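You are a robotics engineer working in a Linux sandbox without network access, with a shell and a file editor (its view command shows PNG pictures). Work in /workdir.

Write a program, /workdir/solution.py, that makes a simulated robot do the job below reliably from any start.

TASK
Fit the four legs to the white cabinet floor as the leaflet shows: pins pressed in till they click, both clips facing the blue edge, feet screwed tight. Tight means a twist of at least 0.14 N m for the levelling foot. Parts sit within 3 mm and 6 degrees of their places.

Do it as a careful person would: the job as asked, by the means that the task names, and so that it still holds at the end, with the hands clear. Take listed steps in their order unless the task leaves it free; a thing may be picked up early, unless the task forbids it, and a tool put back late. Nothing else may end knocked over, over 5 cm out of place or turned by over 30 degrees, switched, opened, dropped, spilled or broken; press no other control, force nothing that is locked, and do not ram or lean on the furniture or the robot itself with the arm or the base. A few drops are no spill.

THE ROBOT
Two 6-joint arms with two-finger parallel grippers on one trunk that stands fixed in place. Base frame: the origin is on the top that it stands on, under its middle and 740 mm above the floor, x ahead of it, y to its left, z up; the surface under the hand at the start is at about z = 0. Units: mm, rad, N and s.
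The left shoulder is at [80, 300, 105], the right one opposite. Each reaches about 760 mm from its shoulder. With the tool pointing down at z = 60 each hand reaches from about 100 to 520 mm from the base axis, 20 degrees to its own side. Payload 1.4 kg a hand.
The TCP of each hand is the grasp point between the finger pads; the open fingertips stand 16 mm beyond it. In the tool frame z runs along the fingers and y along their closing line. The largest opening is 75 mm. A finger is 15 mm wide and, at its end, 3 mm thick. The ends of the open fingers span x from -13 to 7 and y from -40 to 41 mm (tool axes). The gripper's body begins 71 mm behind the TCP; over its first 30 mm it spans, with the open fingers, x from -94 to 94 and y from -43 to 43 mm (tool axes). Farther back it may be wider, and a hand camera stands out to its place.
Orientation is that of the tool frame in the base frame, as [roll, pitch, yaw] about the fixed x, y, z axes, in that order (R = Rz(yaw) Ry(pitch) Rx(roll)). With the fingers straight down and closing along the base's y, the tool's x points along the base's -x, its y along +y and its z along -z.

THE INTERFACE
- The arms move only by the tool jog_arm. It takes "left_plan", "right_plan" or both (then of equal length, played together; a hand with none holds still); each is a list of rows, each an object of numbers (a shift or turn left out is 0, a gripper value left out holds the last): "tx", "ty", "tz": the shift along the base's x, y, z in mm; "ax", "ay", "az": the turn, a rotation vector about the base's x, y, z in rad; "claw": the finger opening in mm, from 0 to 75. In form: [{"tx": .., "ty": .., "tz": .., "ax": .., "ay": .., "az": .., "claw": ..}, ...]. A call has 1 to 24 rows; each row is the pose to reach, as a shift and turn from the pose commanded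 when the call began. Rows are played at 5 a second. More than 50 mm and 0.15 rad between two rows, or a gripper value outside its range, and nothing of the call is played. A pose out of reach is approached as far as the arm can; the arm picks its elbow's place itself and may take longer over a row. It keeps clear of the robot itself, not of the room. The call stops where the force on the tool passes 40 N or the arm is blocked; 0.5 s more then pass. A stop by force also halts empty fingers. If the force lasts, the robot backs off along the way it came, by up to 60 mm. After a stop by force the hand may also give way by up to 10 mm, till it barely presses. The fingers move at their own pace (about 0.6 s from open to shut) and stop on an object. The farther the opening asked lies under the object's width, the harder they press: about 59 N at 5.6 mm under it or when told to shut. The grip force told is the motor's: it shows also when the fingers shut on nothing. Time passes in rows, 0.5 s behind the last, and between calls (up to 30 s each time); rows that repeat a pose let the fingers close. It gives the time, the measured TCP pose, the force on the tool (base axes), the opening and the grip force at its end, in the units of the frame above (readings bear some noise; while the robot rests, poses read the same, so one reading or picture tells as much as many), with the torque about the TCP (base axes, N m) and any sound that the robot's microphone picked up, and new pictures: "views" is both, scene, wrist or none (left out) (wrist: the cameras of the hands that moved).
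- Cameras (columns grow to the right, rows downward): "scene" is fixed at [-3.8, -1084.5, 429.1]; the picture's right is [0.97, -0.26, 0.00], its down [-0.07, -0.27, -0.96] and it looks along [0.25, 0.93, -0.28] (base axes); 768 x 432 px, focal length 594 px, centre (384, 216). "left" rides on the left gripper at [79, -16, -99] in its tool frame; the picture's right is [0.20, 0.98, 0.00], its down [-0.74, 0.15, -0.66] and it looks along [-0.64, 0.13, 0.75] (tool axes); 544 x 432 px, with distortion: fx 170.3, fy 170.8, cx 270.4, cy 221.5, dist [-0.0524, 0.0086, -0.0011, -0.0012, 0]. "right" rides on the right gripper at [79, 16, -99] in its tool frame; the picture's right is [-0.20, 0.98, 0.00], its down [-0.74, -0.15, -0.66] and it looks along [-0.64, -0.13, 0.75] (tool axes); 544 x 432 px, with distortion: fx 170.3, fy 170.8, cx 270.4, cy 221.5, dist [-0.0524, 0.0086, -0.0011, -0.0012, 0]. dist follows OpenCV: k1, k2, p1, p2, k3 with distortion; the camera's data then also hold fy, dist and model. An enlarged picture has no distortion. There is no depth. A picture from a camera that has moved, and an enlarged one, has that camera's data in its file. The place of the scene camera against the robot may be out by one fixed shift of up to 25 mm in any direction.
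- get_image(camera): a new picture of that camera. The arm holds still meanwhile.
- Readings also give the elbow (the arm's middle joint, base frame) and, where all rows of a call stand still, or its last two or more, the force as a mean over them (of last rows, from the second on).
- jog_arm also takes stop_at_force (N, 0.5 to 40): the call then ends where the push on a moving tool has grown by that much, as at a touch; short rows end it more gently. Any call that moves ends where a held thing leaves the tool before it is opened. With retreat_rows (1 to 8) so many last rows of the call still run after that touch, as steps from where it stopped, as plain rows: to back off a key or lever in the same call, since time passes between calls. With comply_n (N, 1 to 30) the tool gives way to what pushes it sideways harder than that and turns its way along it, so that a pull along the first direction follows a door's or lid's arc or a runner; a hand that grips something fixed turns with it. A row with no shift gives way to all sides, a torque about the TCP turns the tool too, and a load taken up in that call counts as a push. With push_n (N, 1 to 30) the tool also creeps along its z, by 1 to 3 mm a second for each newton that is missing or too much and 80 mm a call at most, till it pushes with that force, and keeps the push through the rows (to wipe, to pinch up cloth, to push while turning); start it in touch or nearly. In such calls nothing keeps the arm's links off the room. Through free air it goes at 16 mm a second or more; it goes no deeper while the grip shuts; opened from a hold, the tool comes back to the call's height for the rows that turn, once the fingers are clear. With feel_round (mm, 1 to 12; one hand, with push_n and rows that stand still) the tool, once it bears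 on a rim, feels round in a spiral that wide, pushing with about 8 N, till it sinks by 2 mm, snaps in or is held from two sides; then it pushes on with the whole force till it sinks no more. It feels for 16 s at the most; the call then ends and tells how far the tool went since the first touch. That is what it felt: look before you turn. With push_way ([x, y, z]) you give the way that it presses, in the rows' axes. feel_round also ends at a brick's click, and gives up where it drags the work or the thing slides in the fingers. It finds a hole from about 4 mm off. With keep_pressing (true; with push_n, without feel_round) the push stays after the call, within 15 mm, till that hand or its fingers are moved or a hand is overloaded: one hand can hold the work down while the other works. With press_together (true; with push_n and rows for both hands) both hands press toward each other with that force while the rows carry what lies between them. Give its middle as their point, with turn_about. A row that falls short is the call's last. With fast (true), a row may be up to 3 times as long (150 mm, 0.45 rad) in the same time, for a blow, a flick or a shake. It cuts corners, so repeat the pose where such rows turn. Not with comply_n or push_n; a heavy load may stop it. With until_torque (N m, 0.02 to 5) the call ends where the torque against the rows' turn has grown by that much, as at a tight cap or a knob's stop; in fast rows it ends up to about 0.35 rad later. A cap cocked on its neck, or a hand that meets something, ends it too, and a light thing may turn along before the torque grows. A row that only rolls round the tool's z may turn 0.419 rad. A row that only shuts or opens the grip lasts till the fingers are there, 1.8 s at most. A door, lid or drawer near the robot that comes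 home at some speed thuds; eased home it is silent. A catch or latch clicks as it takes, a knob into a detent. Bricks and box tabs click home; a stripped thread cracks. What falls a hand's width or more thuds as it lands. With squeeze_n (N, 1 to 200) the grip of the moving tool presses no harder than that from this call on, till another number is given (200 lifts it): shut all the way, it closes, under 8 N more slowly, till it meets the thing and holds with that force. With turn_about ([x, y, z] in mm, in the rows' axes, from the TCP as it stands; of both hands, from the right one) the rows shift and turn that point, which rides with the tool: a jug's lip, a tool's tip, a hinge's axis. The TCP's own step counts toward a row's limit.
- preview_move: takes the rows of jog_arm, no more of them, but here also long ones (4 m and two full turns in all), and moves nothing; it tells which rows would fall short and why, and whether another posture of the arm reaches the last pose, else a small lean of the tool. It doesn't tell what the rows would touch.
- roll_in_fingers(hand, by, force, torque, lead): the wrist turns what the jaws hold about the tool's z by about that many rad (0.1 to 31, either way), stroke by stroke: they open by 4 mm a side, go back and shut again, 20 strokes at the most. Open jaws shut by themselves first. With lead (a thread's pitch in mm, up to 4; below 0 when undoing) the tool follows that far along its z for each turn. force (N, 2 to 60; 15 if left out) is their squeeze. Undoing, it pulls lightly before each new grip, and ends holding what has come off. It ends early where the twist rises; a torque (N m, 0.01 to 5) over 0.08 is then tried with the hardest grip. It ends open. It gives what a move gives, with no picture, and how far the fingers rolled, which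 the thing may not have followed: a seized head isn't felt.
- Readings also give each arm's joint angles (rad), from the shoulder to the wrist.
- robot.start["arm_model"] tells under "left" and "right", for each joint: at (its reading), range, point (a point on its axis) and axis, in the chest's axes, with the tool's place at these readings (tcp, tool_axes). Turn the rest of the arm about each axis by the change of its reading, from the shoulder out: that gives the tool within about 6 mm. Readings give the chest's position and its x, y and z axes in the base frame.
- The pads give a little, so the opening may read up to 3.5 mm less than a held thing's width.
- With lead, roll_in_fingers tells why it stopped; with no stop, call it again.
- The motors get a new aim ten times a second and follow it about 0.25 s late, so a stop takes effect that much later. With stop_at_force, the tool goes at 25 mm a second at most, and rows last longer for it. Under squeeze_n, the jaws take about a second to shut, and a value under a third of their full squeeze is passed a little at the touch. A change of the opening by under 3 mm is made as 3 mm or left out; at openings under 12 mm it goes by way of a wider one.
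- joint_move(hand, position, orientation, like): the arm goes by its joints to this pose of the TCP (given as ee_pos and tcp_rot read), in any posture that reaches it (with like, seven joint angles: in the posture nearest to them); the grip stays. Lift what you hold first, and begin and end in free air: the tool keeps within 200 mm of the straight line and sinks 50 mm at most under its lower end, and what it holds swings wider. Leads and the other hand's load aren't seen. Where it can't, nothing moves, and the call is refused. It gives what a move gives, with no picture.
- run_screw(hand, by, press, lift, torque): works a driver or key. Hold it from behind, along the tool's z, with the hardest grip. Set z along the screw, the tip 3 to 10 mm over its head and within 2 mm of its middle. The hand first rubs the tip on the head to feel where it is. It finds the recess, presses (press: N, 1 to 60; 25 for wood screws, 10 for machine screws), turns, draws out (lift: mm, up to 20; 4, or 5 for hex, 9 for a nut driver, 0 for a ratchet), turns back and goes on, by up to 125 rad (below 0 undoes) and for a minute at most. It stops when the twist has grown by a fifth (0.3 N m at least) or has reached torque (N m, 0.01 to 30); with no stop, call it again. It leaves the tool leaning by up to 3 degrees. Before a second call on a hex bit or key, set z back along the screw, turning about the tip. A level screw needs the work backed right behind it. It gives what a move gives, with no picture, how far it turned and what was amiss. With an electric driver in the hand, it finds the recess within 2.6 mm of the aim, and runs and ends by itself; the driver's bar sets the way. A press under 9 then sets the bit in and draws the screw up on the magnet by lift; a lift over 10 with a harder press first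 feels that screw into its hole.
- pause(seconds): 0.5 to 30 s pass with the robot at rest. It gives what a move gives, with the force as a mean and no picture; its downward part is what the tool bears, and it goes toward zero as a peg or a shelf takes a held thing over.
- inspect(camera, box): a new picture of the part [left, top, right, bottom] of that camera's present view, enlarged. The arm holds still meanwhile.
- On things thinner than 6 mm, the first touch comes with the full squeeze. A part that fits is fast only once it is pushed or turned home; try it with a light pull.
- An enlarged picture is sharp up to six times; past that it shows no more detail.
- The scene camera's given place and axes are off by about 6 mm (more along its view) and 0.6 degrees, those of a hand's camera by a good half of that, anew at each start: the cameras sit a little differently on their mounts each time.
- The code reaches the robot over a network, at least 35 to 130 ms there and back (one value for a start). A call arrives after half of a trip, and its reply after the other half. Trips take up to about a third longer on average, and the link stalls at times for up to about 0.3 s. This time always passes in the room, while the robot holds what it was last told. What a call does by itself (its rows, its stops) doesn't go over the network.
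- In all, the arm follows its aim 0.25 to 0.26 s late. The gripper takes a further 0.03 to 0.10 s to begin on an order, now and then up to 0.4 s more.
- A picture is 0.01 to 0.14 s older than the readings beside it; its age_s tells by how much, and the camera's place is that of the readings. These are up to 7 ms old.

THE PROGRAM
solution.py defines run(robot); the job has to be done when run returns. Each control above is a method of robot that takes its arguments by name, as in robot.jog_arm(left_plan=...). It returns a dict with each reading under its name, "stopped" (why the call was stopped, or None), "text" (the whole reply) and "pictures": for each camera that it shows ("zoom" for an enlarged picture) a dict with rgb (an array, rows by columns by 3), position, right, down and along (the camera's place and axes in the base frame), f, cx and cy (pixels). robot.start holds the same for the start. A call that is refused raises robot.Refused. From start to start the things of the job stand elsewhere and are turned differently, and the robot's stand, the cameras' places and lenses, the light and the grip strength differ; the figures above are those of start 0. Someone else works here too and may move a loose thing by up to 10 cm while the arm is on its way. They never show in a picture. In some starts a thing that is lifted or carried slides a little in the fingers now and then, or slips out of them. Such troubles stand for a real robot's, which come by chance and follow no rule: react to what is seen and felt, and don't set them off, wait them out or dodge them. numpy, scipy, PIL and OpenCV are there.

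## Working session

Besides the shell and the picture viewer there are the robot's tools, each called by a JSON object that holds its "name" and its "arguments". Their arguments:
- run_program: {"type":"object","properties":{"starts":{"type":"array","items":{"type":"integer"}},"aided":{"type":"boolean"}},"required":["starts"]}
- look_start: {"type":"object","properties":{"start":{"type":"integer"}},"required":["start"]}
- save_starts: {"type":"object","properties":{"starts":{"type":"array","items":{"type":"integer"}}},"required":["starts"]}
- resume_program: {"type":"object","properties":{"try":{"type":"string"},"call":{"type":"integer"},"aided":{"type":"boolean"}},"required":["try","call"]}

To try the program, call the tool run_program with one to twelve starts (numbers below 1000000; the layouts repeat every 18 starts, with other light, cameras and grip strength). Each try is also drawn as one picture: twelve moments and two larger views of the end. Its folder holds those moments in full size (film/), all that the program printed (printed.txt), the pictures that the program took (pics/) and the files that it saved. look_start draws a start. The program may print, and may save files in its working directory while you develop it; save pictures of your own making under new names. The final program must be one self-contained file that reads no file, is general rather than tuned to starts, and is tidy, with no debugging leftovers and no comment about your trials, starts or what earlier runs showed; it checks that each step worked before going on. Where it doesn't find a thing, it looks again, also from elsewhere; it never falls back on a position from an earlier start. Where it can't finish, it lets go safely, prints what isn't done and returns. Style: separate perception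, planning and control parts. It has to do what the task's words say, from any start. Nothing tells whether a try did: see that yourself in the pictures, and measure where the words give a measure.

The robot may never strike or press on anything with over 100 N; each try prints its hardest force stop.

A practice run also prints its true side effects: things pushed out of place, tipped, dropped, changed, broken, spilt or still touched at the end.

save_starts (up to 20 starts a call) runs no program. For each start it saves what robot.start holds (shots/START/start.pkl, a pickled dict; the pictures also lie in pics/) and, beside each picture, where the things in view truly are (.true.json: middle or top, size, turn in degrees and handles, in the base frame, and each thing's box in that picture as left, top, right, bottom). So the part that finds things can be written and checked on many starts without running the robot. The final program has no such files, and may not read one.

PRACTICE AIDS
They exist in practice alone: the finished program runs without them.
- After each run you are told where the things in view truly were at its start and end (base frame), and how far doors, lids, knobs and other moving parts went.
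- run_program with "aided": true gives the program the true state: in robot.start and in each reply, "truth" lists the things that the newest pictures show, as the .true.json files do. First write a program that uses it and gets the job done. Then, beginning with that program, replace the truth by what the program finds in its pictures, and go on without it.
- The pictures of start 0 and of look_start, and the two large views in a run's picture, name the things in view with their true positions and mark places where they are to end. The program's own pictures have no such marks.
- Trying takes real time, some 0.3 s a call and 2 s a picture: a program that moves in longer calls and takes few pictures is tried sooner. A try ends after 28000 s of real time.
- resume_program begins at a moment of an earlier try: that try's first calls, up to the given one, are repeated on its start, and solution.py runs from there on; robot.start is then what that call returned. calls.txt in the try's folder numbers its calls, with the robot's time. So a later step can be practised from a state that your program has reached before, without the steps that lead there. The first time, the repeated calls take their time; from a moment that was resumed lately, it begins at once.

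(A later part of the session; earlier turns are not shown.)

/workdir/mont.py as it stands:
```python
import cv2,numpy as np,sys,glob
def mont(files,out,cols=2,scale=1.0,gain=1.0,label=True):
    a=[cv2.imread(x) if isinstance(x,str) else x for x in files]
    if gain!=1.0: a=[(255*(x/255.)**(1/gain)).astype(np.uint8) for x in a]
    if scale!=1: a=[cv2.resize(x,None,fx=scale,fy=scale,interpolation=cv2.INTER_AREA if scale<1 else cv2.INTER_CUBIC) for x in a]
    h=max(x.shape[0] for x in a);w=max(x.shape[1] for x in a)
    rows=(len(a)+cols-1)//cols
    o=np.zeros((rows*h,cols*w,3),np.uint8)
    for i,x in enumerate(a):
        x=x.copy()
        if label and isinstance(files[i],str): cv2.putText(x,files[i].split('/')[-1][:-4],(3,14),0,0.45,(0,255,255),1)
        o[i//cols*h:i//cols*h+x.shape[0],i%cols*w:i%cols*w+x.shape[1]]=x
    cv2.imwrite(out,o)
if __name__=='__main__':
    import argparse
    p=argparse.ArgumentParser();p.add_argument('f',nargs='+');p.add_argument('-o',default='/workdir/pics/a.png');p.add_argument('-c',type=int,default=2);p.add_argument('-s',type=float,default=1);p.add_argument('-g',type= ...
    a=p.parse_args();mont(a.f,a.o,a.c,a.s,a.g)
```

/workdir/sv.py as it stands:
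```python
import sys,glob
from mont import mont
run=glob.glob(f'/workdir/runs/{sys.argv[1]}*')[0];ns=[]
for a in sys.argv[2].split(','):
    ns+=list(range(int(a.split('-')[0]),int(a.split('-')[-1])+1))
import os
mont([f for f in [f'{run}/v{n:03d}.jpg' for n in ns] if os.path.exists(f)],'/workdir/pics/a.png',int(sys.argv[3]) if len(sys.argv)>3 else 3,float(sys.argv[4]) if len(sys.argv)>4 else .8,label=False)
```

```bash
cd /workdir && for r in 198 199 205 209 210 201 207 212; do echo "== $r"; grep -n "DROP\|FOUND" runs/028_start$r/out.txt | sed 's/  */ /g' | cut -c1-130 | awk '{k=$2$3; if(k!=p) print; p=k}'; done
```

```text
== 198
179: DROP socket [317.7 139.6 36.4]y42 tilt 1
198: FOUND socket@[317.5 140.7 18. ] tilt 0 socket:[323, 130] z[18, 53] t0 y-51
253: DROP socket [255.5 217.5 33. ]y-14 tilt 0
272: FOUND socket@[226.2 295.2 35. ] tilt 180 socket:[214, 330] z[0, 35] t0 y-75
311: FOUND socket@[317.3 100.5 50.3] tilt 110 socket:[308, 82] z[4, 82] t110 y136
336: FOUND socket@[317.6 101.4 50.3] tilt 110 socket:[308, 82] z[4, 82] t110 y136
375: FOUND socket@[311.8 42.4 23.5] tilt 32 socket:[308, 26] z[3, 71] t32 y102
440: DROP pin [ 270.1 -102.9 45.8]y-30 tilt 34
520: NOT FOUND
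580: DROP pin [214.8 99.2 43.3]y-69 tilt 0
694: FOUND pin@[201.2 118.8 26.5] tilt 90 pin:[183, 109] z[16, 36] t91 y-89
751: DROP tube [430. 159.4 35.4]y-14 tilt 1
844: FOUND tube@[430.6 158.4 18. ] tilt 0 tube:[435, 147] z[18, 98] t0 y-131
898: DROP tube [309.1 169.9 66.6]y-21 tilt 34
994: FOUND tube@[346. 322.9 16. ] tilt 90 tube:[314, 314] z[-3, 35] t90 y83
1087: FOUND tube@[346.9 321.6 16.2] tilt 90 tube:[314, 314] z[-3, 35] t90 y83 tube@[364.5 284.1 0. ] tilt 0 tube:[371, 272] z[0, 8
1151: DROP clip [293.7 -2.3 50.8]y4 tilt 34
1369: FOUND clip@[299.1 -1.2 18.2] tilt 0 clip:[294, -12] z[18, 32] t0 y-84
1428: DROP foot [ 504.2 -133.5 25.5]y2 tilt 0
1523: FOUND foot@[ 504. -133.9 0. ] tilt 0 foot:[346, -142] z[0, 39] t0 y-110
1579: DROP foot [302.8 113.9 39.7]y38 tilt 0
1834: FOUND foot@[307.7 117.5 28.2] tilt 62 foot:[346, -142] z[0, 39] t0 y-110
== 199
166: DROP socket [387.7 280.7 58. ]y-87 tilt 45
185: FOUND socket@[391.9 245.7 31.2] tilt 105 socket:[419, 251] z[-5, 54] t105 y-79
228: FOUND socket@[344.2 346.1 49.2] tilt 105 socket:[351, 333] z[13, 72] t105 y170
254: FOUND socket@[342.7 347.2 49.1] tilt 105 socket:[351, 333] z[13, 72] t105 y170
293: FOUND socket@[310.3 197. 18. ] tilt 0 socket:[321, 199] z[18, 53] t0 y-9
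347: DROP socket [163.7 531.1 17.3]y-11 tilt 0
366: FOUND socket@[163.5 530.8 0. ] tilt 0 socket:[173, 531] z[0, 35] t0 y-90
425: DROP pin [249.2 139.6 34.3]y37 tilt 0
444: FOUND pin@[248.2 139.6 0. ] tilt 0 pin:[145, 134] z[5, 49] t0 y-90
498: DROP pin [216.4 289.8 36.8]y83 tilt 1
517: FOUND pin@[218. 287.5 15.7] tilt 0 pin:[227, 291] z[18, 62] t0 y-7
573: DROP tube [387. 455. 29.9]y-16 tilt 0
592: FOUND tube@[344.4 491.5 15.5] tilt 76 tube:[330, 464] z[-4, 54] t76 y-2
707: FOUND tube@[342.4 356.2 18. ] tilt 0 tube:[352, 359] z[18, 98] t0 y-109
762: DROP tube [343.5 435.6 33.7]y-53 tilt 0
792: FOUND tube@[343. 464.1 16.1] tilt 90 tube:[353, 505] z[-5, 37] t90 y-180
839: FOUND tube@[328.9 325.3 35.8] tilt 91 tube:[318, 361] z[13, 55] t90 y-150
884: FOUND tube@[338. 323.8 18. ] tilt 0 tube:[349, 326] z[18, 98] t0 y35
936: DROP clip [215.8 254.2 37.3]y-19 tilt 0
1037: FOUND clip@[163.7 120.4 31.3] tilt 96 clip:[212, 120] z[0, 14] t0 y-99
1062: FOUND clip@[138.3 171.7 48.5] tilt 92 clip:[212, 120] z[0, 14] t0 y-99
1104: FOUND clip@[323.9 150.2 32.1] tilt 101 clip:[212, 120] z[0, 14] t0 y-99
1201: FOUND clip@[233.4 152.2 32.2] tilt 101 clip:[212, 120] z[0, 14] t0 y-99
1336: FOUND clip@[ 127.5 -151.8 30.4] tilt 90 clip:[212, 120] z[0, 14] t0 y-99
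1417: FOUND clip@[206.8 117.5 0.2] tilt 0 clip:[212, 120] z[0, 14] t0 y-99 clip@[212.8 151. 31.5] tilt 97 clip:[212, 120] z[0, 14]
1531: FOUND clip@[155.1 151. 30.7] tilt 93 clip:[221, 257] z[18, 32] t0 y-108 clip@[250.6 58.7 0.2] tilt 0 clip:[259, 58] z[0, 14]
1623: FOUND clip@[250.6 58.7 0.2] tilt 0 clip:[259, 58] z[0, 14] t0 y-52 clip@[164.5 126.2 30.1] tilt 90 clip:[259, 58] z[0, 14] t
1680: DROP foot [349.7 166.6 86.1]y-40 tilt 0
1724: FOUND foot@[350.2 166.5 18. ] tilt 0 foot:[303, 120] z[0, 39] t0 y-92
1779: DROP foot [249.1 84. 36.9]y-41 tilt 1
1798: FOUND foot@[248.4 83. 0. ] tilt 0 foot:[303, 120] z[0, 39] t0 y-92
== 205
186: DROP socket [333. 463.4 70.4]y10 tilt 34
362: NOT FOUND
419: DROP socket [261.8 325.4 34.7]y-54 tilt 0
446: FOUND socket@[264.3 322.3 23.5] tilt 32 socket:[269, 320] z[9, 66] t32 y-129 socket@[344. 457.7 0. ] tilt 0 socket:[341, 461]
500: DROP pin [303.1 100.7 23.1]y32 tilt 0
519: FOUND pin@[302.9 99.6 0. ] tilt 0 pin:[303, 103] z[0, 44] t0 y-58
574: DROP pin [245.7 53.6 63.6]y11 tilt 46
593: FOUND pin@[300.1 61.4 10.2] tilt 93 pin:[308, 86] z[-3, 19] t90 y161
631: FOUND pin@[192.7 -57.5 5. ] tilt 0 pin:[195, -54] z[5, 49] t0 y-90 pin@[195.3 81.3 5. ] tilt 0 pin:[195, 84] z[5, 49] t0 y-90
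684: DROP tube [412.1 414.6 29. ]y52 tilt 1
710: FOUND tube@[399.6 413.4 16.3] tilt 90 tube:[359, 429] z[-5, 36] t90 y72
751: FOUND tube@[435.4 242.9 34. ] tilt 90 tube:[369, 253] z[18, 98] t0 y-85
780: FOUND tube@[371.8 249.9 18. ] tilt 0 tube:[369, 253] z[18, 98] t0 y-85
839: DROP tube [337. 260.3 35.5]y-33 tilt 0
861: FOUND tube@[337.6 261.3 18. ] tilt 0 tube:[335, 265] z[18, 98] t0 y-135
918: DROP clip [287.7 111.5 38.9]y-0 tilt 0
950: FOUND clip@[276. 100.2 0.2] tilt 0 clip:[271, 103] z[0, 14] t0 y-81
976: FOUND clip@[275.7 100.2 0.2] tilt 0 clip:[271, 103] z[0, 14] t0 y-81 clip@[262.1 31.3 0.2] tilt 0 clip:[258, 35] z[0, 14] t0 
1032: DROP foot [434.4 106.3 29.7]y8 tilt 1
1142: FOUND foot@[433.9 107.1 0. ] tilt 0 foot:[433, 111] z[0, 39] t0 y-83
1200: DROP foot [292.2 88.4 51.4]y4 tilt 0
1219: FOUND foot@[278. -44.9 38.5] tilt 180 foot:[278, -42] z[0, 39] t180 y-138
1400: FOUND foot@[310.9 156.6 28.1] tilt 61 foot:[308, 177] z[-3, 77] t62 y-150
== 209
331: DROP socket [338.1 544.2 77.2]y11 tilt 46
435: FOUND socket@[411. 542.8 31.2] tilt 105 socket:[262, 576] z[0, 35] t0 y-96
501: FOUND socket@[262.8 578.6 0. ] tilt 0 socket:[262, 576] z[0, 35] t0 y-96 socket@[178.6 667.5 0. ] tilt 0 socket:[178, 665] z[
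561: DROP socket [212.2 591.2 39.9]y34 tilt 46
580: FOUND socket@[207.9 590.4 0. ] tilt 0 socket:[206, 591] z[0, 35] t0 y-73
645: DROP pin [415.9 259.7 54.9]y25 tilt 34
664: FOUND pin@[348.1 355.6 26.1] tilt 89 pin:[358, 336] z[17, 35] t90 y-145
704: FOUND pin@[351.2 419. 26.7] tilt 91 pin:[345, 396] z[17, 36] t90 y169
756: DROP pin [225.2 220.1 35.4]y9 tilt 1
779: FOUND pin@[249.2 153.3 8.7] tilt 91 pin:[246, 175] z[-3, 19] t90 y-2
820: FOUND pin@[387.8 328. 27.2] tilt 91 pin:[374, 306] z[16, 35] t90 y148
880: DROP tube [462.2 491. 82.6]y-5 tilt 34
1109: NOT FOUND
1170: DROP tube [334.8 532.1 53.9]y62 tilt 46
1268: FOUND tube@[291.2 537.4 16. ] tilt 89 tube:[250, 543] z[-6, 38] t90 y-99 tube@[494.4 483.1 15.4] tilt 75 tube:[451, 483] z[-
1311: FOUND tube@[494.4 483.1 15.4] tilt 75 tube:[451, 483] z[-1, 64] t72 y-118 tube@[317.5 460.6 18. ] tilt 0 tube:[315, 459] z[1
1369: DROP clip [323.1 250. 52.1]y-6 tilt 35
1454: FOUND clip@[358.8 516.4 51. ] tilt 101 clip:[319, 249] z[18, 32] t0 y-97
1545: FOUND clip@[263.9 215.1 31.8] tilt 99 clip:[319, 249] z[18, 32] t0 y-97 clip@[272.9 31.9 0.2] tilt 0 clip:[264, 32] z[0, 14]
1606: DROP foot [459.1 235.4 54.1]y5 tilt 34
1660: FOUND foot@[425.8 221.9 10.2] tilt 62 foot:[408, 210] z[-20, 58] t62 y-16
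2111: FOUND foot@[377.9 338.3 18. ] tilt 0 foot:[367, 172] z[0, 39] t0 y-95
2173: DROP foot [381. 306.5 34.8]y25 tilt 0
2209: FOUND foot@[379.6 305.9 18. ] tilt 0 foot:[376, 304] z[18, 57] t0 y-71
== 210
218: DROP socket [323.6 387.8 36.5]y-32 tilt 0
237: FOUND socket@[330.2 397.3 5.5] tilt 32 socket:[344, 409] z[-9, 48] t32 y-106
294: DROP socket [157.2 430.2 69.9]y-17 tilt 35
497: NOT FOUND
656: FOUND socket@[129.5 421. 0. ] tilt 0 socket:[140, 422] z[0, 36] t1 y-80
671: FOUND socket@[130.1 422.5 0. ] tilt 0 socket:[140, 422] z[0, 36] t1 y-80
729: DROP pin [380.6 197.5 55.4]y60 tilt 34
861: FOUND pin@[268.5 235.2 27.6] tilt 92 pin:[302, 233] z[17, 36] t90 y-109
901: FOUND pin@[366.1 230.5 27.2] tilt 91 pin:[375, 258] z[17, 36] t90 y11
958: DROP pin [210.3 137.4 53.6]y16 tilt 0
1031: NOT FOUND
1083: DROP tube [386.5 451.9 28.8]y2 tilt 0
1129: FOUND tube@[300. 404.3 16. ] tilt 90 tube:[345, 427] z[-6, 38] t90 y-59
1172: FOUND tube@[312.1 189.7 35.2] tilt 91 tube:[345, 229] z[12, 56] t90 y151
1211: FOUND tube@[370.1 214.1 34. ] tilt 90 tube:[375, 259] z[13, 55] t90 y-169
1253: FOUND tube@[359.7 253.6 18. ] tilt 0 tube:[373, 257] z[18, 98] t0 y120
1310: DROP tube [422. 316.3 34.2]y-7 tilt 0
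1347: FOUND tube@[414.1 316.2 15.7] tilt 80 tube:[463, 316] z[-1, 63] t65 y-100
1558: NOT FOUND
1616: DROP clip [262.8 117.9 110.5]y-3 tilt 46
1682: FOUND clip@[276.2 46.9 0.2] tilt 0 clip:[287, 49] z[0, 14] t180 y110
1745: DROP foot [439.2 184.5 45.4]y9 tilt 34
1777: FOUND foot@[458.5 157.2 10.1] tilt 62 foot:[461, 150] z[-16, 54] t62 y-108
1830: DROP foot [279.5 0.4 35.7]y18 tilt 34
1849: FOUND foot@[278.6 -6.5 10.1] tilt 62 foot:[295, 14] z[-18, 56] t62 y-53
1947: FOUND foot@[361.9 253.3 18. ] tilt 0 foot:[376, 257] z[18, 57] t0 y-99
== 201
214: DROP socket [404.2 471.8 57.6]y-42 tilt 45
233: FOUND socket@[417. 488.9 23.5] tilt 32 socket:[429, 496] z[9, 66] t32 y-125
292: DROP socket [248.1 599.8 36.7]y4 tilt 34
379: NOT FOUND
435: DROP pin [415. 142. 65.]y38 tilt 46
701: FOUND pin@[384.6 112.4 8.6] tilt 90 pin:[195, 138] z[5, 49] t0 y-90
858: FOUND pin@[376.9 393.7 26.4] tilt 90 pin:[195, 184] z[5, 49] t0 y-90
910: DROP pin [294.1 345.5 55.2]y37 tilt 34
1061: FOUND pin@[189.6 293.6 26.2] tilt 90 pin:[215, 303] z[18, 35] t90 y-62
1117: DROP tube [521.1 621.8 44.9]y-6 tilt 33
1143: FOUND tube@[406.3 545. 16. ] tilt 90 tube:[373, 536] z[-3, 35] t90 y-77
1213: FOUND tube@[432.2 678.4 16. ] tilt 90 tube:[376, 638] z[0, 80] t0 y-113 tube@[406.3 545.3 16. ] tilt 90 tube:[373, 536] z[-3
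== 207
190: DROP socket [393.4 281.1 35.8]y30 tilt 0
209: FOUND socket@[394.4 281.6 18. ] tilt 0 socket:[385, 272] z[18, 53] t0 y-51
263: DROP socket [274.4 342.7 35. ]y14 tilt 0
282: FOUND socket@[274.5 343.6 0. ] tilt 0 socket:[266, 334] z[0, 35] t0 y-59
340: DROP pin [363.8 51.3 57.9]y60 tilt 34
359: FOUND pin@[426.1 157.3 26.1] tilt 89 pin:[405, 130] z[18, 34] t90 y-30
400: NOT FOUND
== 212
165: DROP socket [268.7 543. 37.8]y8 tilt 34
188: FOUND socket@[334.5 502.3 35. ] tilt 180 socket:[269, 469] z[0, 35] t0 y-102
228: FOUND socket@[340.7 280.5 49.2] tilt 105 socket:[352, 294] z[13, 72] t105 y99
253: FOUND socket@[339.9 280. 49.1] tilt 105 socket:[352, 294] z[13, 72] t105 y99
278: FOUND socket@[340.6 279.9 49.1] tilt 105 socket:[352, 294] z[13, 72] t105 y99
321: FOUND socket@[339.5 213.8 18. ] tilt 0 socket:[353, 211] z[18, 53] t0 y59
379: DROP socket [210. 417.8 31.5]y-20 tilt 0
398: FOUND socket@[207.5 435.8 30.8] tilt 103 socket:[214, 449] z[-15, 64] t103 y-166
437: FOUND socket@[335.4 210.6 23.6] tilt 32 socket:[348, 199] z[3, 71] t32 y20
495: DROP pin [339.9 134.9 37.1]y42 tilt 0
514: FOUND pin@[358.4 126.1 28.1] tilt 92 pin:[367, 145] z[18, 34] t91 y12
551: NOT FOUND
683: FOUND pin@[181.1 41.1 5. ] tilt 0 pin:[195, 38] z[5, 49] t0 y-81
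806: FOUND pin@[182.2 39.4 5. ] tilt 0 pin:[195, 38] z[5, 49] t0 y-82
```

```bash
cd /workdir && sed -n '1105,1330p' runs/028_start201/out.txt | sed 's/  */ /g' | grep -v "^ *v[0-9]* wide\|look_down_on" | cut -c1-150 | awk 'NR<125'
```

```text
 v291 tube sup 0.83 n 284 at [492.4 668.6 -0.2] d [ 0. 0.4 -0.2 -0. 0.3 0. ] 0.2s tube:[497, 670] z[0, 80] t0 y-120
 ~4 [488.7 666.6 65.7]y40 miss [-0.6 0.7 1. 0.2 -0.1 -0. ] push 0.0 F [ 0.7 -0.1 0.8] Tz 0.03 gap 50.4 
 ~1 [489.5 664.1 65. ]y40 miss [ 0.2 -1.8 0.3 -0.4 0. 0. ] push 0.0 F [-1.8 -1.4 -1. ] Tz -0.03 gap 50.4 
 ~1 [488.8 664.9 60.2]y40 miss [-0.4 -1. -4.5 -0.1 0.5 -0.1] push 0.0 F [-7.2 -5.8 -2.5] Tz 0.01 gap 50.4 
 ~1 [488.5 665.8 65. ]y40 miss [-0.7 -0.1 0.3 -0.1 0. 0.1] push 0.0 F [-0.7 -0.8 -0.7] Tz 0.0 gap 50.4 
 fingers 0 -> 31.0 60.4N 
 ~4 [489.7 665.8 87. ]y40 miss [ 0.5 -0.1 0.3 -0.1 0.2 0. ] push 0.0 F [ 0.1 0.1 -0.5] Tz 0.03 gap 31.0 load z 21.8 
 put_on 2 [c498 t894 r1904]
 enter 2 [c498 t894 r1904]
 low_route [22, 19, 19, 37, 64, 54, 38, 36, 36, 36, 36, 37, 54, 66] 0.4s
 ~8 [488.3 600.2 87.1]y35 miss [-0.9 0.3 -2.8 -0. 0.4 0.2] push 0.0 F [1.4 1.9 0.8] Tz 0.0 gap 31.0 load z 21.9 
 ~13 [488.4 599.1 96.6]y34 miss [ 0.1 -1. -2.4 -0.3 0.5 -0.7] push 0.0 F [0.7 1.4 0.4] Tz 0.02 gap 31.0 load z 44.9 
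 DROP tube [521.1 621.8 44.9]y-6 tilt 33
 fingers 45 -> 45.0 0.0N 
 SETBACK let go
 recover let go tube [c501 t901 r1924]
 TRUTH socket[231,460,25]t0y-105 tube[372,572,40]t0y-69 clip[285,158,7]t0y-72 socket[282,618,19]t10y-81 tube[376,638,40]t0y-113 clip[268,28,7]t0y-69 t
 begin_search tube [488.4 599.1 96.6] [c502 t901 r1925]
 ~4 [463.9 581.7 114.2]y34 miss [ 1.3 0.5 2. 0.3 -0.4 0.1] push 0.0 F [1. 1.2 0.4] Tz 0.0 gap 45.0 
 fetch tube 2 [c503 t903 r1930]
 take_stock [c503 t903 r1930]
 visit [488.4 599.1 0. ] [c503 t903 r1930]
 ~6 [413.1 537.8 127.4]y40 miss [-0.4 1.5 2.5 0.3 0. 0.2] push 0.0 F [-0.8 -1.4 -0.5] Tz -0.01 gap 45.0 
 proposals tube 292,616 356,520 400,532 348,552 284,576 380,508 0.1s
 examine tube [292. 616. 0.] [c505 t905 r1935]
 v294 tube sup 0.32 n 42 at [249.4 579.4 15.6] t93/74 d [-14.3 20. -0.4 -2.8 0.9 -0.9] 0.8s tube:[372, 573] z[0, 80] t0 y-70
 v295 tube sup 0.11 n 38 at [287.4 606.9 -0.3] d [13.4 8.9 -0.3 0.2 -0. -0. ] 0.1s tube:[372, 573] z[0, 80] t0 y-70
 examine tube [356. 520. 0.] [c506 t905 r1937]
 visit [356. 520. 0.] [c506 t905 r1937]
 ~5 [338.9 505.7 126.4]y40 miss [-0.1 -0.1 1.4 0.1 -0.2 -0. ] push 0.0 F [-1.6 -1.1 -2.4] Tz 0.02 gap 45.0 
 v297 tube sup 0.66 n 218 at [406.4 545.2 15.1] t90/-167 d [11.7 14.8 -0.9 -0. 0. -1.8] 1.1s tube:[373, 536] z[-3, 35] t90 y-77
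 v298 tube sup 0.10 n 41 at [356.2 509. -0.6] d [ 0.2 -11. -0.6 -0. -0.2 0. ] 0.1s tube:[373, 536] z[-3, 35] t90 y-77
 v299 tube sup 0.68 n 211 at [406.3 545. 15.3] t90/-167 d [-0.1 -0.1 0.2 -0. 0. 0. ] 0.2s tube:[373, 536] z[-3, 35] t90 y-77
 FOUND tube@[406.3 545. 16. ] tilt 90 tube:[373, 536] z[-3, 35] t90 y-77
 plan_fetch None
 begin_search tube [372.1 637.5 0. ] [c510 t908 r1947]
 SETBACK no hand can get at a tube
 recover no hand can get at a tube tube [c510 t908 r1947]
 TRUTH socket[231,460,25]t0y-105 tube[372,573,40]t0y-70 clip[285,158,7]t0y-72 socket[282,618,19]t10y-81 tube[376,638,40]t0y-113 clip[268,28,7]t0y-69 s
 fetch tube 2 [c511 t908 r1949]
 take_stock [c511 t908 r1949]
 visit [372.1 637.5 0. ] [c511 t908 r1949]
 ~3 [364.4 593.6 126.5]y80 miss [ 0.4 1.1 1.5 0.4 -0.4 0.1] push 0.0 F [0.4 0. 0.1] Tz -0.01 gap 45.0 
 proposals tube 376,664 500,624 256,628 368,556 468,604 444,580 280,600 396,536 372,628 372,588 364,524 372,720 0.1s
 examine tube [376. 664. 0.] [c513 t912 r1954]
 v302 tube sup 0.49 n 139 at [432.1 678.6 14. ] t90/-177 d [16.3 13.1 -2. -0. 0.2 -2. ] 1.1s tube:[376, 638] z[0, 80] t0 y-113
 v303 tube sup 0.21 n 76 at [372. 652.4 1. ] d [-4. -9.6 1. -0.1 0.2 -0. ] 0.1s tube:[376, 638] z[0, 80] t0 y-113
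 v304 tube sup 0.47 n 132 at [432.2 678.4 13.7] t90/-177 d [ 0.1 -0.2 -0.3 -0. 0. -0. ] 0.2s tube:[376, 638] z[0, 80] t0 y-113
 examine tube [500. 624. 0.] [c515 t912 r1959]
 visit [500. 624. 0.] [c515 t912 r1959]
 ~3 [464.5 560.1 125.6]y60 miss [ 0.7 -1.4 0.7 0.1 0. -0. ] push 0.0 F [-0.9 0.7 0.6] Tz -0.01 gap 45.0 
 v306 tube sup 0.30 n 67 at [463.4 591.9 12.8] t88/31 d [ 0. -12.1 -3.2 1.1 -1.8 0.8] 1.0s tube:[481, 598] z[-6, 38] t90 y-57
 v307 tube sup 0.08 n 28 at [493.3 636.9 1.3] d [-4.7 12.9 1.3 0.3 0.2 -0. ] 0.1s tube:[481, 598] z[-6, 38] t90 y-57
 examine tube [256. 628. 0.] [c518 t915 r1964]
 visit [256. 628. 0.] [c518 t915 r1964]
 ~5 [258.4 605.5 122.2]y100 miss [-1.3 -0.6 -2.8 -0.3 0.4 0.1] push 0.0 F [ 0.4 0.8 -0.6] Tz 0.02 gap 45.0 
 v309 tube sup 0.17 n 33 at [220.8 597.1 12.4] t89/31 d [-2.6 -4.9 -3.6 0.4 -0.8 0.9] 1.2s tube:[372, 573] z[0, 80] t0 y-70
 v310 tube sup 0.14 n 50 at [270.6 625.7 -0.4] d [12.6 3.7 -0.4 -0.1 -0. 0. ] 0.1s tube:[376, 638] z[0, 80] t0 y-113
 examine tube [368. 556. 0.] [c521 t920 r1973]
 v311 tube sup 0.75 n 172 at [406.2 545.3 16. ] t90/-167 d [ -1.2 -17.7 -0. -0. 0.1 3.3] 1.2s tube:[373, 536] z[-3, 35] t90 y-77
 v312 tube sup 0.23 n 90 at [363.6 569.9 -0.6] d [-4.4 13.9 -0.6 -0. -0.1 -0. ] 0.1s tube:[372, 573] z[0, 80] t0 y-70
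 v313 tube sup 0.66 n 153 at [406.3 545.3 15.8] t90/-167 d [ 0.1 0.1 -0.1 0. -0.2 0. ] 0.3s tube:[373, 536] z[-3, 35] t90 y-77
 examine tube [468. 604. 0.] [c523 t920 r1980]
 visit [468. 604. 0.] [c523 t920 r1980]
 ~6 [448.1 565.7 126.5]y60 miss [ 2.9 1.2 1.5 0.3 -0.3 -0.3] push 0.0 F [-2.5 -1.3 -1.2] Tz -0.03 gap 45.0 
 v315 tube sup 0.64 n 219 at [509.5 619.4 15.3] t90/-148 d [10.8 -4.6 -0.7 -0.1 0.1 2.3] 1.4s tube:[481, 598] z[-6, 38] t90 y-57
 v316 tube sup 0.05 n 17 at [476.1 597.9 -0.2] d [12.1 -6.1 -0.2 0. -0.1 0. ] 0.2s tube:[481, 598] z[-6, 38] t90 y-57
 v317 tube sup 0.65 n 223 at [509.4 619.3 15.4] t90/-148 d [-0.1 -0.1 0.1 -0. 0. 0. ] 0.2s tube:[481, 598] z[-6, 38] t90 y-57
 examine tube [444. 580. 0.] [c527 t925 r1989]
 v318 tube sup 0.31 n 68 at [430.7 571.8 11.3] t89/32 d [23.5 6.7 -4.7 0.4 -0.6 -2.9] 1.7s tube:[481, 598] z[-6, 38] t90 y-57
 v319 tube sup 0.05 n 17 at [450.1 575.8 -0. ] d [ 10.1 -12.2 -0. -0. -0.1 -0. ] 0.2s tube:[481, 598] z[-6, 38] t90 y-57
 examine tube [280. 600. 0.] [c528 t925 r1992]
 visit [280. 600. 0.] [c528 t925 r1992]
 ~6 [278.3 598.7 123.5]y120 miss [-1.7 -1.2 -1.5 -0.3 0.2 -0. ] push 0.0 F [ 1.1 0.4 -1.3] Tz 0.01 gap 45.0 
 v321 tube sup 0.19 n 42 at [289.3 567.4 15.2] t95/110 d [ 7.6 -9. -0.8 -4.6 -1.7 -0. ] 1.8s tube:[372, 573] z[0, 80] t0 y-70
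 v322 tube sup 0.14 n 56 at [281.4 603.1 -1. ] d [ 13.4 -10.9 -1. 0.1 -0.2 -0. ] 0.2s tube:[372, 573] z[0, 80] t0 y-70
 examine tube [396. 536. 0.] [c531 t932 r2004]
 visit [396. 536. 0.] [c531 t932 r2004]
 ~4 [397.1 535.2 127.3]y140 miss [ 1.2 -0.7 2.3 -0.1 -0.4 -0.1] push 0.0 F [-1.4 -0.9 -0.9] Tz 0.01 gap 45.0 
 v324 tube sup 0.62 n 127 at [373.4 590.6 22.7] t94/-90 d [-12.6 -3.4 6.7 3.8 -0.2 -0.1] 1.3s tube:[372, 573] z[0, 80] t0 y-70
 v325 tube sup 0.16 n 51 at [373. 566.7 -0.6] d [-13. 12.7 -0.6 -0.2 -0. 0. ] 0.2s tube:[372, 573] z[0, 80] t0 y-70
 v326 tube sup 0.46 n 67 at [374.1 590.4 24.2] t94/-90 d [ 0.7 -0.2 1.5 0. -0. 0.1] 0.2s tube:[372, 573] z[0, 80] t0 y-70
 examine tube [372. 628. 0.] [c535 t936 r2016]
 visit [372. 628. 0.] [c535 t936 r2016]
 ~3 [379.7 585. 123.8]y100 miss [-0.1 1.9 -1.2 0.2 -0.2 0.2] push 0.0 F [-3.9 -2.9 -2.7] Tz 0.01 gap 45.0 
 v328 tube sup 0.36 n 100 at [391.5 647.3 16.4] t90/-143 d [-7.2 -5.6 0.4 0.2 -0.3 2. ] 1.5s tube:[376, 638] z[0, 80] t0 y-113
 v329 tube sup 0.73 n 258 at [370.4 639.2 -0.6] d [ 4.4 9.2 -0.6 -0.1 0.2 -0. ] 0.1s tube:[376, 638] z[0, 80] t0 y-113
 v330 tube sup 0.76 n 270 at [370.4 639.1 -0.4] d [ 0. -0.1 0.1 -0.1 0.2 0. ] 0.2s tube:[376, 638] z[0, 80] t0 y-113
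 FOUND tube@[432.2 678.4 16. ] tilt 90 tube:[376, 638] z[0, 80] t0 y-113 tube@[406.3 545.3 16. ] tilt 90 tube:[373, 536] z[-3, 35] t90 y-77 tube@[509.
 plan_fetch (left tube@[370.4 639.1 0. ] lean10q0)
 pick left tube@[370.4 639.1 0. ] lean10q0 [c539 t940 r2029]
 ~5 [357.1 618.9 125.3]y60 miss [-2.2 -1. 0.3 -0.1 0. 0.1] push 0.0 F [-1.3 -1.5 -0.7] Tz 0.03 gap 45.0 
 check_surroundings view [c541 t947 r2036]
 v332 socket sup 0.63 n 411 at [299.8 661.7 0.2] d [ 2.1 6.4 0.2 -0.1 0.1 0. ] 0.1s socket:[306, 661] z[0, 35] t0 y-63
 ~3 [368.7 632.9 100.8]y80 miss [-0.3 1.3 0.4 0.4 -0.2 -0.1] push 0.0 F [-5.8 -7. -3.3] Tz 0.0 gap 50.0 
 v333 tube sup 0.72 n 272 at [369.8 639.3 -0.4] d [-0.7 0.2 -0.4 0.1 0.3 0. ] 0.2s tube:[376, 638] z[0, 80] t0 y-113
 ~4 [369.5 635.6 64.4]y80 miss [ 0.1 -2.3 -1.1 -0.4 0. -0.3] push 0.0 F [1.5 2.2 2.4] Tz -0.01 gap 50.0 
 ~1 [370.3 638.9 65.6]y80 miss [ 0.9 1. 0.1 0.2 -0. 0.1] push 0.0 F [-1.2 -1.5 -0.9] Tz 0.01 gap 50.0 
 ~1 [368.8 637.9 63.8]y80 miss [-0.7 0. -1.6 -0.5 -0.1 0.1] push 0.0 F [-2. -3.8 -1.4] Tz 0.03 gap 50.0 
 ~1 [369.5 637.7 64.4]y80 miss [ 0.1 -0.2 -1. 0. 0.3 0.2] push 0.0 F [-0.2 0.7 1. ] Tz -0.04 gap 50.0 
 fingers 0 -> 31.0 60.3N 
 ~4 [370.4 638.4 89.1]y80 miss [ 1. 0.5 1.7 0.1 -0.1 -0. ] push 0.0 F [-1.2 -1.1 -1.2] Tz 0.07 gap 31.0 load z 24.3 
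 put_on 2 [c550 t956 r2056]
 enter 2 [c550 t956 r2056]
 low_route [24, 20, 31, 38, 48, 54, 48, 37, 36, 36, 36, 43, 63] 0.4s
 ~36 [408.1 286.8 129.1]y-19 miss [ 1. 0.1 -1.8 -0.2 0. 0.1] push 0.0 F [ 0. 0.2 -0.2] Tz 0.04 gap 31.0 load z 64.2 
 line_up 2 [c552 t965 r2079]
 v334 tube sup 0.76 n 178 at [407.9 286. 65.3] d [-1.9 -0.3 1.1 -0.3 0.2 -0. ] 0.2s tube:[414, 288] z[65, 146] t1 y147
 v335 socket sup 0.74 n 384 at [396.4 289.7 6.2] d [ 0.7 -1.3 -0.8 -0.1 -0.1 -0. ] 0.2s socket:[402, 291] z[7, 42] t0 y120
 -> [396.3 289.8 -0.8]y0
 ~2 [395.5 291.1 129.2]y-19 miss [-0.7 1.1 0.1 0.2 0.2 0.1] push 0.0 F [ 1.5 -0.3 0.1] Tz -0.01 gap 31.0 load z 65.4 
 ~3 [395.2 288.5 108.5]y-19 miss [-1. -1.5 0.5 -0.2 0.1 -0. ] push 0.0 F [0.6 0.2 0.2] Tz -0.01 gap 31.0 load z 44.7 
 ~1 [395.3 290.9 106.2]y-20 miss [-0.9 0.9 -1.8 0.1 0. -0.1] push 0.0 F [ 0.5 -0.8 -0.3] Tz 0.01 gap 31.0 load z 42.4 
 ~1 [395.2 288.7 108.2]y-19 miss [-1. -1.3 0.2 0. 0.2 0. ] push 0.0 F [ 0.4 0.6 -0.6] Tz 0.02 gap 31.0 load z 44.4 
 ~1 [397.2 289.9 108.7]y-20 miss [ 1. -0.1 0.7 -0.1 -0.2 -0.4] push 0.0 F [-2.4 -0.7 -0.8] Tz -0.02 gap 31.0 load z 44.9 
 ~5 [395.4 290.2 94.8]y-20 miss [-0.8 0.2 -0.2 0.2 0.2 -0.1] push 0 F [ 0.6 0.1 -0.3] Tz 0.01 gap 31.0 load z 31.0 
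 -> [396.3 289.8 -0.8]y0
 slide_home [396.3 289.8 -0.8]y0 23 [c559 t973 r2101]
 ~2 [395.1 290. 86.4]y-20 miss [-1.1 0. 0.4 0.1 0. 0. ] push 0.0 F [ 3.3 -0.2 1.9] Tz -0.02 gap 31.0 load z 22.6 
 ~2 [395. 290.3 85.5]y-20 miss [-1.1 0.3 -0.5 -0. 0.2 0.1] push 8 F [-0.5 1.2 5.8] Tz -0.01 gap 31.0 load z 21.7 
 let_go [c561 t976 r2110]
 ~2 [395.5 291.1 86.9]y-20 miss [ 0.6 0.8 1.4 -0. -0.1 0.1] push 0.0 F [ 5.9 -0.2 1.4] Tz 0.08 gap 31.0 load z 23.1 
 fingers 46 -> 46.1 0.1N 
 ~5 [389.7 292.2 122.7]y-20 miss [ 0.1 -0. 1.6 -0.2 -0.2 0. ] push 0.0 F [-0.5 -0.5 -0.9] Tz -0.01 gap 46.1 
```

```bash
cd /workdir && grep -n "SETBACK" runs/028_start201/out.txt | tail -14 | sed 's/  */ /g' | cut -c1-100; n=$(grep -n "no free way" runs/028_start201/out.txt | awk -F: '$1>1300{print $1; exit}'); sed -n "$((n-28)),$((n+6))p" runs/028_start201/out.txt | sed 's/  */ /g' | cut -c1-160
```

```text
1119: SETBACK let go
1146: SETBACK no hand can get at a tube
1266: SETBACK a tube is gone from its place
1304: SETBACK there is no free way
1311: SETBACK there is no free way
1317: SETBACK there is no free way
1324: SETBACK there is no free way
1331: SETBACK there is no free way
1337: SETBACK there is no free way
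1344: SETBACK there is no free way
1351: SETBACK there is no free way
1357: SETBACK there is no free way
1358: SETBACK there is no free way
1362: SETBACK there is no free way
 proposals tube 420,604 360,572 296,624 268,644 396,560 712,624 412,512 384,596 660,696 0.2s
 examine tube [420. 604. 0.] [c573 t992 r2145]
 v342 tube sup 0.26 n 40 at [374.1 547.5 15.3] t92/51 d [-14.2 -9.9 -0.7 -1.2 1. 0.8] 1.4s tube:[373, 536] z[-3, 35] t90 y-77
 v343 tube sup 0.14 n 51 at [399.3 579.3 0.8] d [-14.7 -8.7 0.8 -0. -0. -0. ] 0.2s tube:[372, 573] z[0, 80] t0 y-70
 examine tube [360. 572. 0.] [c574 t992 r2148]
 visit [360. 572. 0.] [c574 t992 r2148]
 look_down_on [360. 572. 0.] [c574 t992 r2148]
 ~4 [340. 558.1 126.3]y40 miss [-3. 0.4 1.3 -0.4 -0.1 0.1] push 0.0 F [-3.1 -3.8 -0.6] Tz 0.0 gap 41.0 
 v344 wide [340. 558.1 126.3]y40
 v345 tube sup 0.30 n 68 at [357.7 560.6 16.3] t93/52 d [16.6 15.4 0.3 -2.5 1.7 -2.5] 1.5s tube:[372, 573] z[0, 80] t0 y-70
 v346 tube sup 0.70 n 255 at [367. 572.9 -0.4] d [ 3. -5.1 -0.4 -0. 0.2 -0. ] 0.2s tube:[372, 573] z[0, 80] t0 y-70
 v347 tube sup 0.70 n 254 at [366.9 572.8 -0.2] d [-0.1 -0.1 0.2 -0. 0.1 0. ] 0.4s tube:[372, 573] z[0, 80] t0 y-70
 plan_fetch (left tube@[366.9 572.8 0. ] lean10q0)
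 pick left tube@[366.9 572.8 0. ] lean10q0 [c578 t995 r2161]
 look_down_on [366.9 572.8 0. ] [-0.7 0.6 1.3 1.1 1.6 0.1] [c578 t995 r2161]
 ~2 [357.1 553.8 124.6]y60 miss [ 1.3 0.1 -0.4 0.1 0.1 0.1] push 0.0 F [-6.2 -4.1 -3.7] Tz -0.06 gap 41.0 
 v348 wide [357.1 553.8 124.6]y60
 check_surroundings view [c580 t1001 r2166]
 v349 socket sup 0.65 n 395 at [301.5 661.1 -0.4] d [ 1.2 0.4 -0.4 -0. 0.1 0. ] 0.1s socket:[306, 661] z[0, 35] t0 y-63
 ~2 [362.5 565.6 98.9]y50 miss [ 0.5 -1.5 -1.5 0.1 0.3 -0.2] push 0.0 F [-1.8 -0.9 -0.2] Tz -0.01 gap 50.0 
 v350 tube sup 0.84 n 317 at [366.3 573.7 -0.2] d [-0.6 0.9 -0.2 0.1 0.1 0. ] 0.1s tube:[372, 573] z[0, 80] t0 y-70
 ~4 [365.5 572.5 66.1]y50 miss [ 0.2 -0.1 0.5 -0.1 -0.2 -0.1] push 0.0 F [-0.5 0.1 0.3] Tz 0.04 gap 50.0 
 fingers 0 -> 30.2 60.1N 
 ~4 [366.4 572.4 88.2]y50 miss [ 1.1 -0.1 0.5 0.2 0. 0. ] push 0.0 F [ 3.2 1.9 -0.7] Tz -0.05 gap 30.2 load z 21.9 
 put_on 1 [c586 t1007 r2180]
 enter 1 [c586 t1007 r2180]
 low_route None 0.4s
 low_route None 0.4s
 SETBACK there is no free way
 recover there is no free way tube [c586 t1007 r2185]
 v351 wide [366.4 572.4 88.2]y50
 TRUTH socket[231,460,25]t0y-105 tube[372,575,63]t0y-69 clip[285,158,7]t0y-72 socket[282,618,19]t10y-81 clip[268,28,7]t0y-69 tube[373,538,16]t90y-77 socket[306,
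 put_on 1 [c587 t1007 r2198]
 enter 1 [c587 t1007 r2198]
 low_route None 0.3s
```

```bash
cd /workdir && sed -n '340,450p' runs/028_start207/out.txt | sed 's/  */ /g' | grep -v "^ *v[0-9]* wide\|look_down_on\|TRUTH" | cut -c1-190 | awk 'NR<90'
```

```text
 DROP pin [363.8 51.3 57.9]y60 tilt 34
 fingers 28 -> 28.6 0.1N 
 SETBACK let go
 recover let go pin [c182 t277 r644]
 begin_search pin [376.8 72.8 94. ] [c183 t277 r645]
 ~4 [386.4 89.2 122.7]y-121 miss [-0.5 -0.8 -0.1 -0. -0.1 -0.2] push 0.0 F [-2.4 0.6 0. ] Tz 0.03 gap 28.6 
 fetch pin 3 [c184 t278 r646]
 take_stock [c184 t278 r646]
 visit [376.8 72.8 0. ] [c184 t278 r646]
 ~4 [373.4 95. 123.6]y-80 miss [ 0.3 0.5 -1.4 0.2 -0.1 0.2] push 0.0 F [ 1.6 -0.3 0.3] Tz -0.01 gap 28.6 
 proposals pin 416,144 408,124 0.3s
 examine pin [416. 144. 18.] [c186 t281 r651]
 v082 pin sup 0.88 n 139 at [426.2 157.2 25.9] t89/-120 d [ 5.2 2.2 -0.3 -0.6 0.4 -0.1] 1.6s pin:[405, 130] z[18, 34] t90 y-30
 v083 pin sup 0.16 n 26 at [400.2 133.3 5.5] d [-9.8 -2.7 0.5 -0. -0. 0. ] 0.1s pin:[405, 130] z[18, 34] t90 y-30
 v084 pin sup 0.88 n 138 at [426.1 157.3 26.1] t89/-120 d [-0.1 0.1 0.2 0. -0. 0. ] 0.2s pin:[405, 130] z[18, 34] t90 y-30
 FOUND pin@[426.1 157.3 26.1] tilt 89 pin:[405, 130] z[18, 34] t90 y-30
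 plan_fetch (left pin@[426.1 157.3 26.1] lean51q0)
 pick left pin@[426.1 157.3 26.1] lean51q0 [c188 t281 r657]
 ~4 [415.1 139.2 127. ]y-140 miss [-0.1 1. 1.9 -0.2 0.1 -0.1] push 0.0 F [-0.4 -0.4 0. ] Tz 0.02 gap 28.6 
 check_surroundings view [c190 t287 r663]
 ~7 [393.5 98.2 62.8]y-120 miss [ 1.2 -0.4 -1.8 -0.1 0.1 -0.2] push 0.0 F [-1. 1.4 0.6] Tz 0.01 gap 34.6 
 v086 pin sup 0.73 n 135 at [425.2 158.7 26.7] t89/-120 d [-0.9 1.4 0.6 0.1 -0.1 0. ] 0.2s pin:[405, 130] z[18, 34] t90 y-30
 ~4 [403. 119.6 36.6]y-120 miss [ 0.8 0.9 -0.9 0.2 0.2 -0.1] push 0.0 F [ 0. -1.6 0.1] Tz 0.01 gap 34.6 
 ~1 [401.1 119.4 38. ]y-120 miss [-1.1 0.7 0.6 0.2 0.3 0.3] push 0.0 F [-0.5 1.2 -0.4] Tz 0.02 gap 34.6 
 ~1 [402.2 118.4 38.1]y-120 miss [-0. -0.3 0.7 -0.3 -0.1 -0.1] push 0.0 F [ 1.1 0.8 -1.2] Tz -0.01 gap 34.6 
 fingers 0 -> 14.4 56.0N 
 ~4 [403.7 118.5 59.4]y-120 miss [ 1.5 -0.2 -0. -0.3 -0.4 0.3] push 0.0 F [ 0.1 0.3 -0.7] Tz 0.02 gap 14.4 load z 48.1 
 put_on 3 [c197 t296 r678]
 enter 3 [c197 t296 r678]
 low_route [48, 35, 36, 36, 37, 52, 62] 0.6s
 ~42 [411.4 241.2 101.3]y12 miss [-0.5 -0.3 -0.2 0.3 0.2 -0.1] push 0.0 F [1. 0.1 0.3] Tz -0.02 gap 14.4 load z 54.8 
 line_up 3 [c199 t306 r697]
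 v087 pin sup 0.92 n 120 at [423.6 242.8 54.1] d [ 1.6 -1.1 -0.6 -1.7 -0.6 0. ] 0.1s pin:[414, 234] z[54, 98] t2 y103
 v088 socket sup 0.66 n 348 at [422. 243.2 7.2] d [-0.6 -0.8 0.2 0.1 0.2 0. ] 0.2s socket:[412, 234] z[7, 42] t0 y-50
 -> [422. 243.2 0.2]y-8
 ~1 [410. 241.7 100.4]y11 miss [-0.2 1.2 -1. 0.1 0.2 -0. ] push 0.0 F [-0.5 0.1 0.3] Tz -0.01 gap 14.4 load z 53.2 
 ~3 [411.5 240.7 73.9]y11 miss [1.3 0.2 0.5 0.1 0.1 0. ] push 0.0 F [-1.5 1. 1.9] Tz -0.02 gap 14.4 load z 26.7 
 ~1 [411.3 240.8 73.8]y11 miss [ 1.2 0.3 0.3 -0.1 -0.2 0.1] push 0.0 F [1. 0.2 0.1] Tz -0.02 gap 14.4 load z 26.6 
 ~1 [409.7 240.9 73.3]y11 miss [-0.4 0.4 -0.1 -0.1 -0.1 0. ] push 0.0 F [ 0.2 0.5 -0.9] Tz 0.0 gap 14.4 load z 26.2 
 ~5 [407.5 240.5 56. ]y11 miss [-2.7 0.1 -4.4 0.1 0.9 0.3] push 5 F [0.1 0.1 6.3] Tz 0.01 gap 14.4 load z 8.7 
 -> [422. 243.2 0.2]y-8
 ~2 [404.6 243.1 51.8]y11 miss [-5.5 2.7 -2.1 0.7 0.8 0.2] push 15 F [ 3.7 1.7 15.1] Tz -0.12 gap 14.4 load z 4.5 
 ~1 [402.9 245.6 46.9]y11 miss [-7.3 5.3 -2.8 1.2 1.5 0.3] push 21 F [-3.8 1.2 25.9] Tz -0.04 gap 14.4 load z -0.6 
 ~2 [402.5 247.8 46.1]y12 miss [-7.7 7.5 1.4 1.6 1.6 0.4] push 26 F [-7.3 1.9 33.6] Tz -0.04 gap 14.4 load z -1.3 
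 STOPPED stopped in row 3 (left hand): the arm was blocked; the commanded pose is now the measured one
 ~2 [411.8 243.8 56.8]y14 miss [ 1.6 3.6 12.9 0.3 -2.4 1.2] push 30 F [-2.9 -0.1 2.5] Tz 0.03 gap 14.3 load z 10.2 stopped in row 3 (left hand): the arm was blocked; the commanded pose is no
 let_go [c209 t318 r731]
 fingers 20 -> 20.3 0.1N 
 ~5 [370.8 242.2 62.4]y12 miss [-11.3 5.5 -13.1 1.5 3.9 -0.3] push 0.0 F [ 0.7 1.1 -0.6] Tz -0.01 gap 20.3 
 SETBACK the left hand met something (it fell short)
 recover the left hand met something (it fell short) pin [c211 t321 r737]
 fetch pin 3 [c212 t321 r738]
 NOT FOUND
 plan_fetch (left pin@[204. -53.5 5. ] lean0q0)
 pick left pin@[204. -53.5 5. ] lean0q0 [c212 t321 r741]
 ~14 [193.7 -34. 129.6]y-60 miss [ 0.6 0.5 4.6 -0.3 -0.4 0.1] push 0.0 F [1.1 1. 0.2] Tz -0.02 gap 20.3 
 check_surroundings view [c214 t328 r748]
 ~3 [203.1 -53.2 86.2]y-40 miss [-1. 0.4 0.2 -0.1 -0.1 0.1] push 0.0 F [-1.5 1.6 -0.3] Tz -0.01 gap 34.3 
 v091 pin sup 0.68 n 110 at [205. -52.7 6.5] d [1.1 0.8 1.5 0.1 0.7 0. ] 0.1s pin:[195, -62] z[5, 49] t0 y-90
 ~4 [205. -54.3 52. ]y-40 miss [-0.1 -1.5 -0.6 0. 0. 0.1] push 0.0 F [-0.2 0.3 1.6] Tz 0.01 gap 34.3 
 ~1 [205.2 -53.1 50.2]y-40 miss [ 0. -0.3 -2.3 0.1 -0. 0. ] push 0.0 F [ 1. -1.4 -0.2] Tz 0.05 gap 34.3 
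 ~1 [204.6 -53.5 52.6]y-40 miss [-0.5 -0.7 0.1 0.1 0.2 -0.2] push 0.0 F [ 0.7 -0.7 -0.7] Tz -0.02 gap 34.3 
 fingers 0 -> 14.3 55.7N 
 ~4 [206.4 -51.9 72.9]y-40 miss [ 1.3 0.9 -1.6 0.3 -0.1 0.5] push 0.0 F [-0.9 0.3 -0.7] Tz -0.03 gap 14.3 load z 26.8 
 put_on 3 [c221 t336 r760]
 enter 3 [c221 t336 r760]
 low_route [27, 36, 36, 36, 36, 36, 36, 36, 43, 64, 55] 0.7s
 ~25 [424. 255.2 102.8]y82 miss [0.1 2.8 1.7 0.4 0.1 0. ] push 0.0 F [ 1.8 -0.6 1.4] Tz 0.0 gap 14.3 load z 56.7 
 line_up 3 [c223 t343 r774]
 v092 pin sup 0.80 n 81 at [424.1 255.1 56.5] d [ 0.2 -0.2 -0.2 -0.2 -0.2 -0. ] 0.1s pin:[414, 245] z[56, 100] t0 y32
 v093 socket sup 0.63 n 398 at [424.8 245.3 7.1] d [ 2.2 1.3 0.1 -0. -0.3 0. ] 0.2s socket:[415, 235] z[7, 42] t0 y-51
 -> [424.7 245.3 0.1]y-8
 ~1 [424.6 245. 103.7]y82 miss [-0.1 -0.6 0.9 -0. 0.1 -0. ] push 0.0 F [-1.3 0.9 -1. ] Tz -0.02 gap 14.3 load z 57.4 
 HEARD snap
 ~4 [428.8 244.3 99.2]y82 miss [ 4. -1.3 26.8 -1.1 -3.4 0. ] push 0.0 F [ 0.4 1.8 11.9] Tz 0.03 gap 14.3 load z 53.0 snap 
 SETBACK the left hand met something (it fell short)
 recover the left hand met something (it fell short) pin [c226 t346 r782]
 set_down [c227 t346 r783]
 low_route [53, 64, 43, 36, 36, 36, 36, 36, 36, 36, 29] 0.4s
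 ~25 [212.4 -49.6 51.6]y-40 miss [ 7. 3.3 -23.2 3. -5.2 0.1] push 0.0 F [2.3 2.1 2.4] Tz 0.06 gap 14.6 load z 5.6 
 SETBACK the left hand met something (it fell short)
 recover the left hand met something (it fell short) pin [c229 t353 r804]
 put_on 3 [c230 t353 r805]
 enter 3 [c230 t353 r805]
 low_route None 0.3s
 ~20 [416.6 231. 93.1]y-79 miss [-8. -4.6 -8.2 0.7 2. -0.9] push 0.0 F [ 3.2 -0.9 -0.1] Tz 0.0 gap 14.6 load z 46.9 
 SETBACK the left hand met something (it fell short)
 recover the left hand met something (it fell short) pin [c231 t358 r817]
 put_on 3 [c232 t358 r818]
```

```bash
cd /workdir && python sv.py 028_start207 86-90,92 3 0.6; grep -n TRUTH runs/028_start207/out.txt | sed -n 4p | cut -c1-900
```

```text
398:  TRUTH socket[150,371,18]t0y-83 tube[372,372,40]t0y-100 clip[265,-35,7]t0y-93 socket[247,259,25]t0y-67 tube[366,463,40]t0y-83 clip[260,-143,7]t0y-103 socket[415,235,25]t0y-51 tube[452,368,40]t0y-125 socket[247,438,18]t0y-88 tube[445,468,40]t0y-74 pin[195,-16,27]t0y-90 foot[343,-44,19]t0y-97 pin[195,-62,27]t0y-90 foot[346,-124,19]t0y-75 pin[414,235,33]t2y101
```

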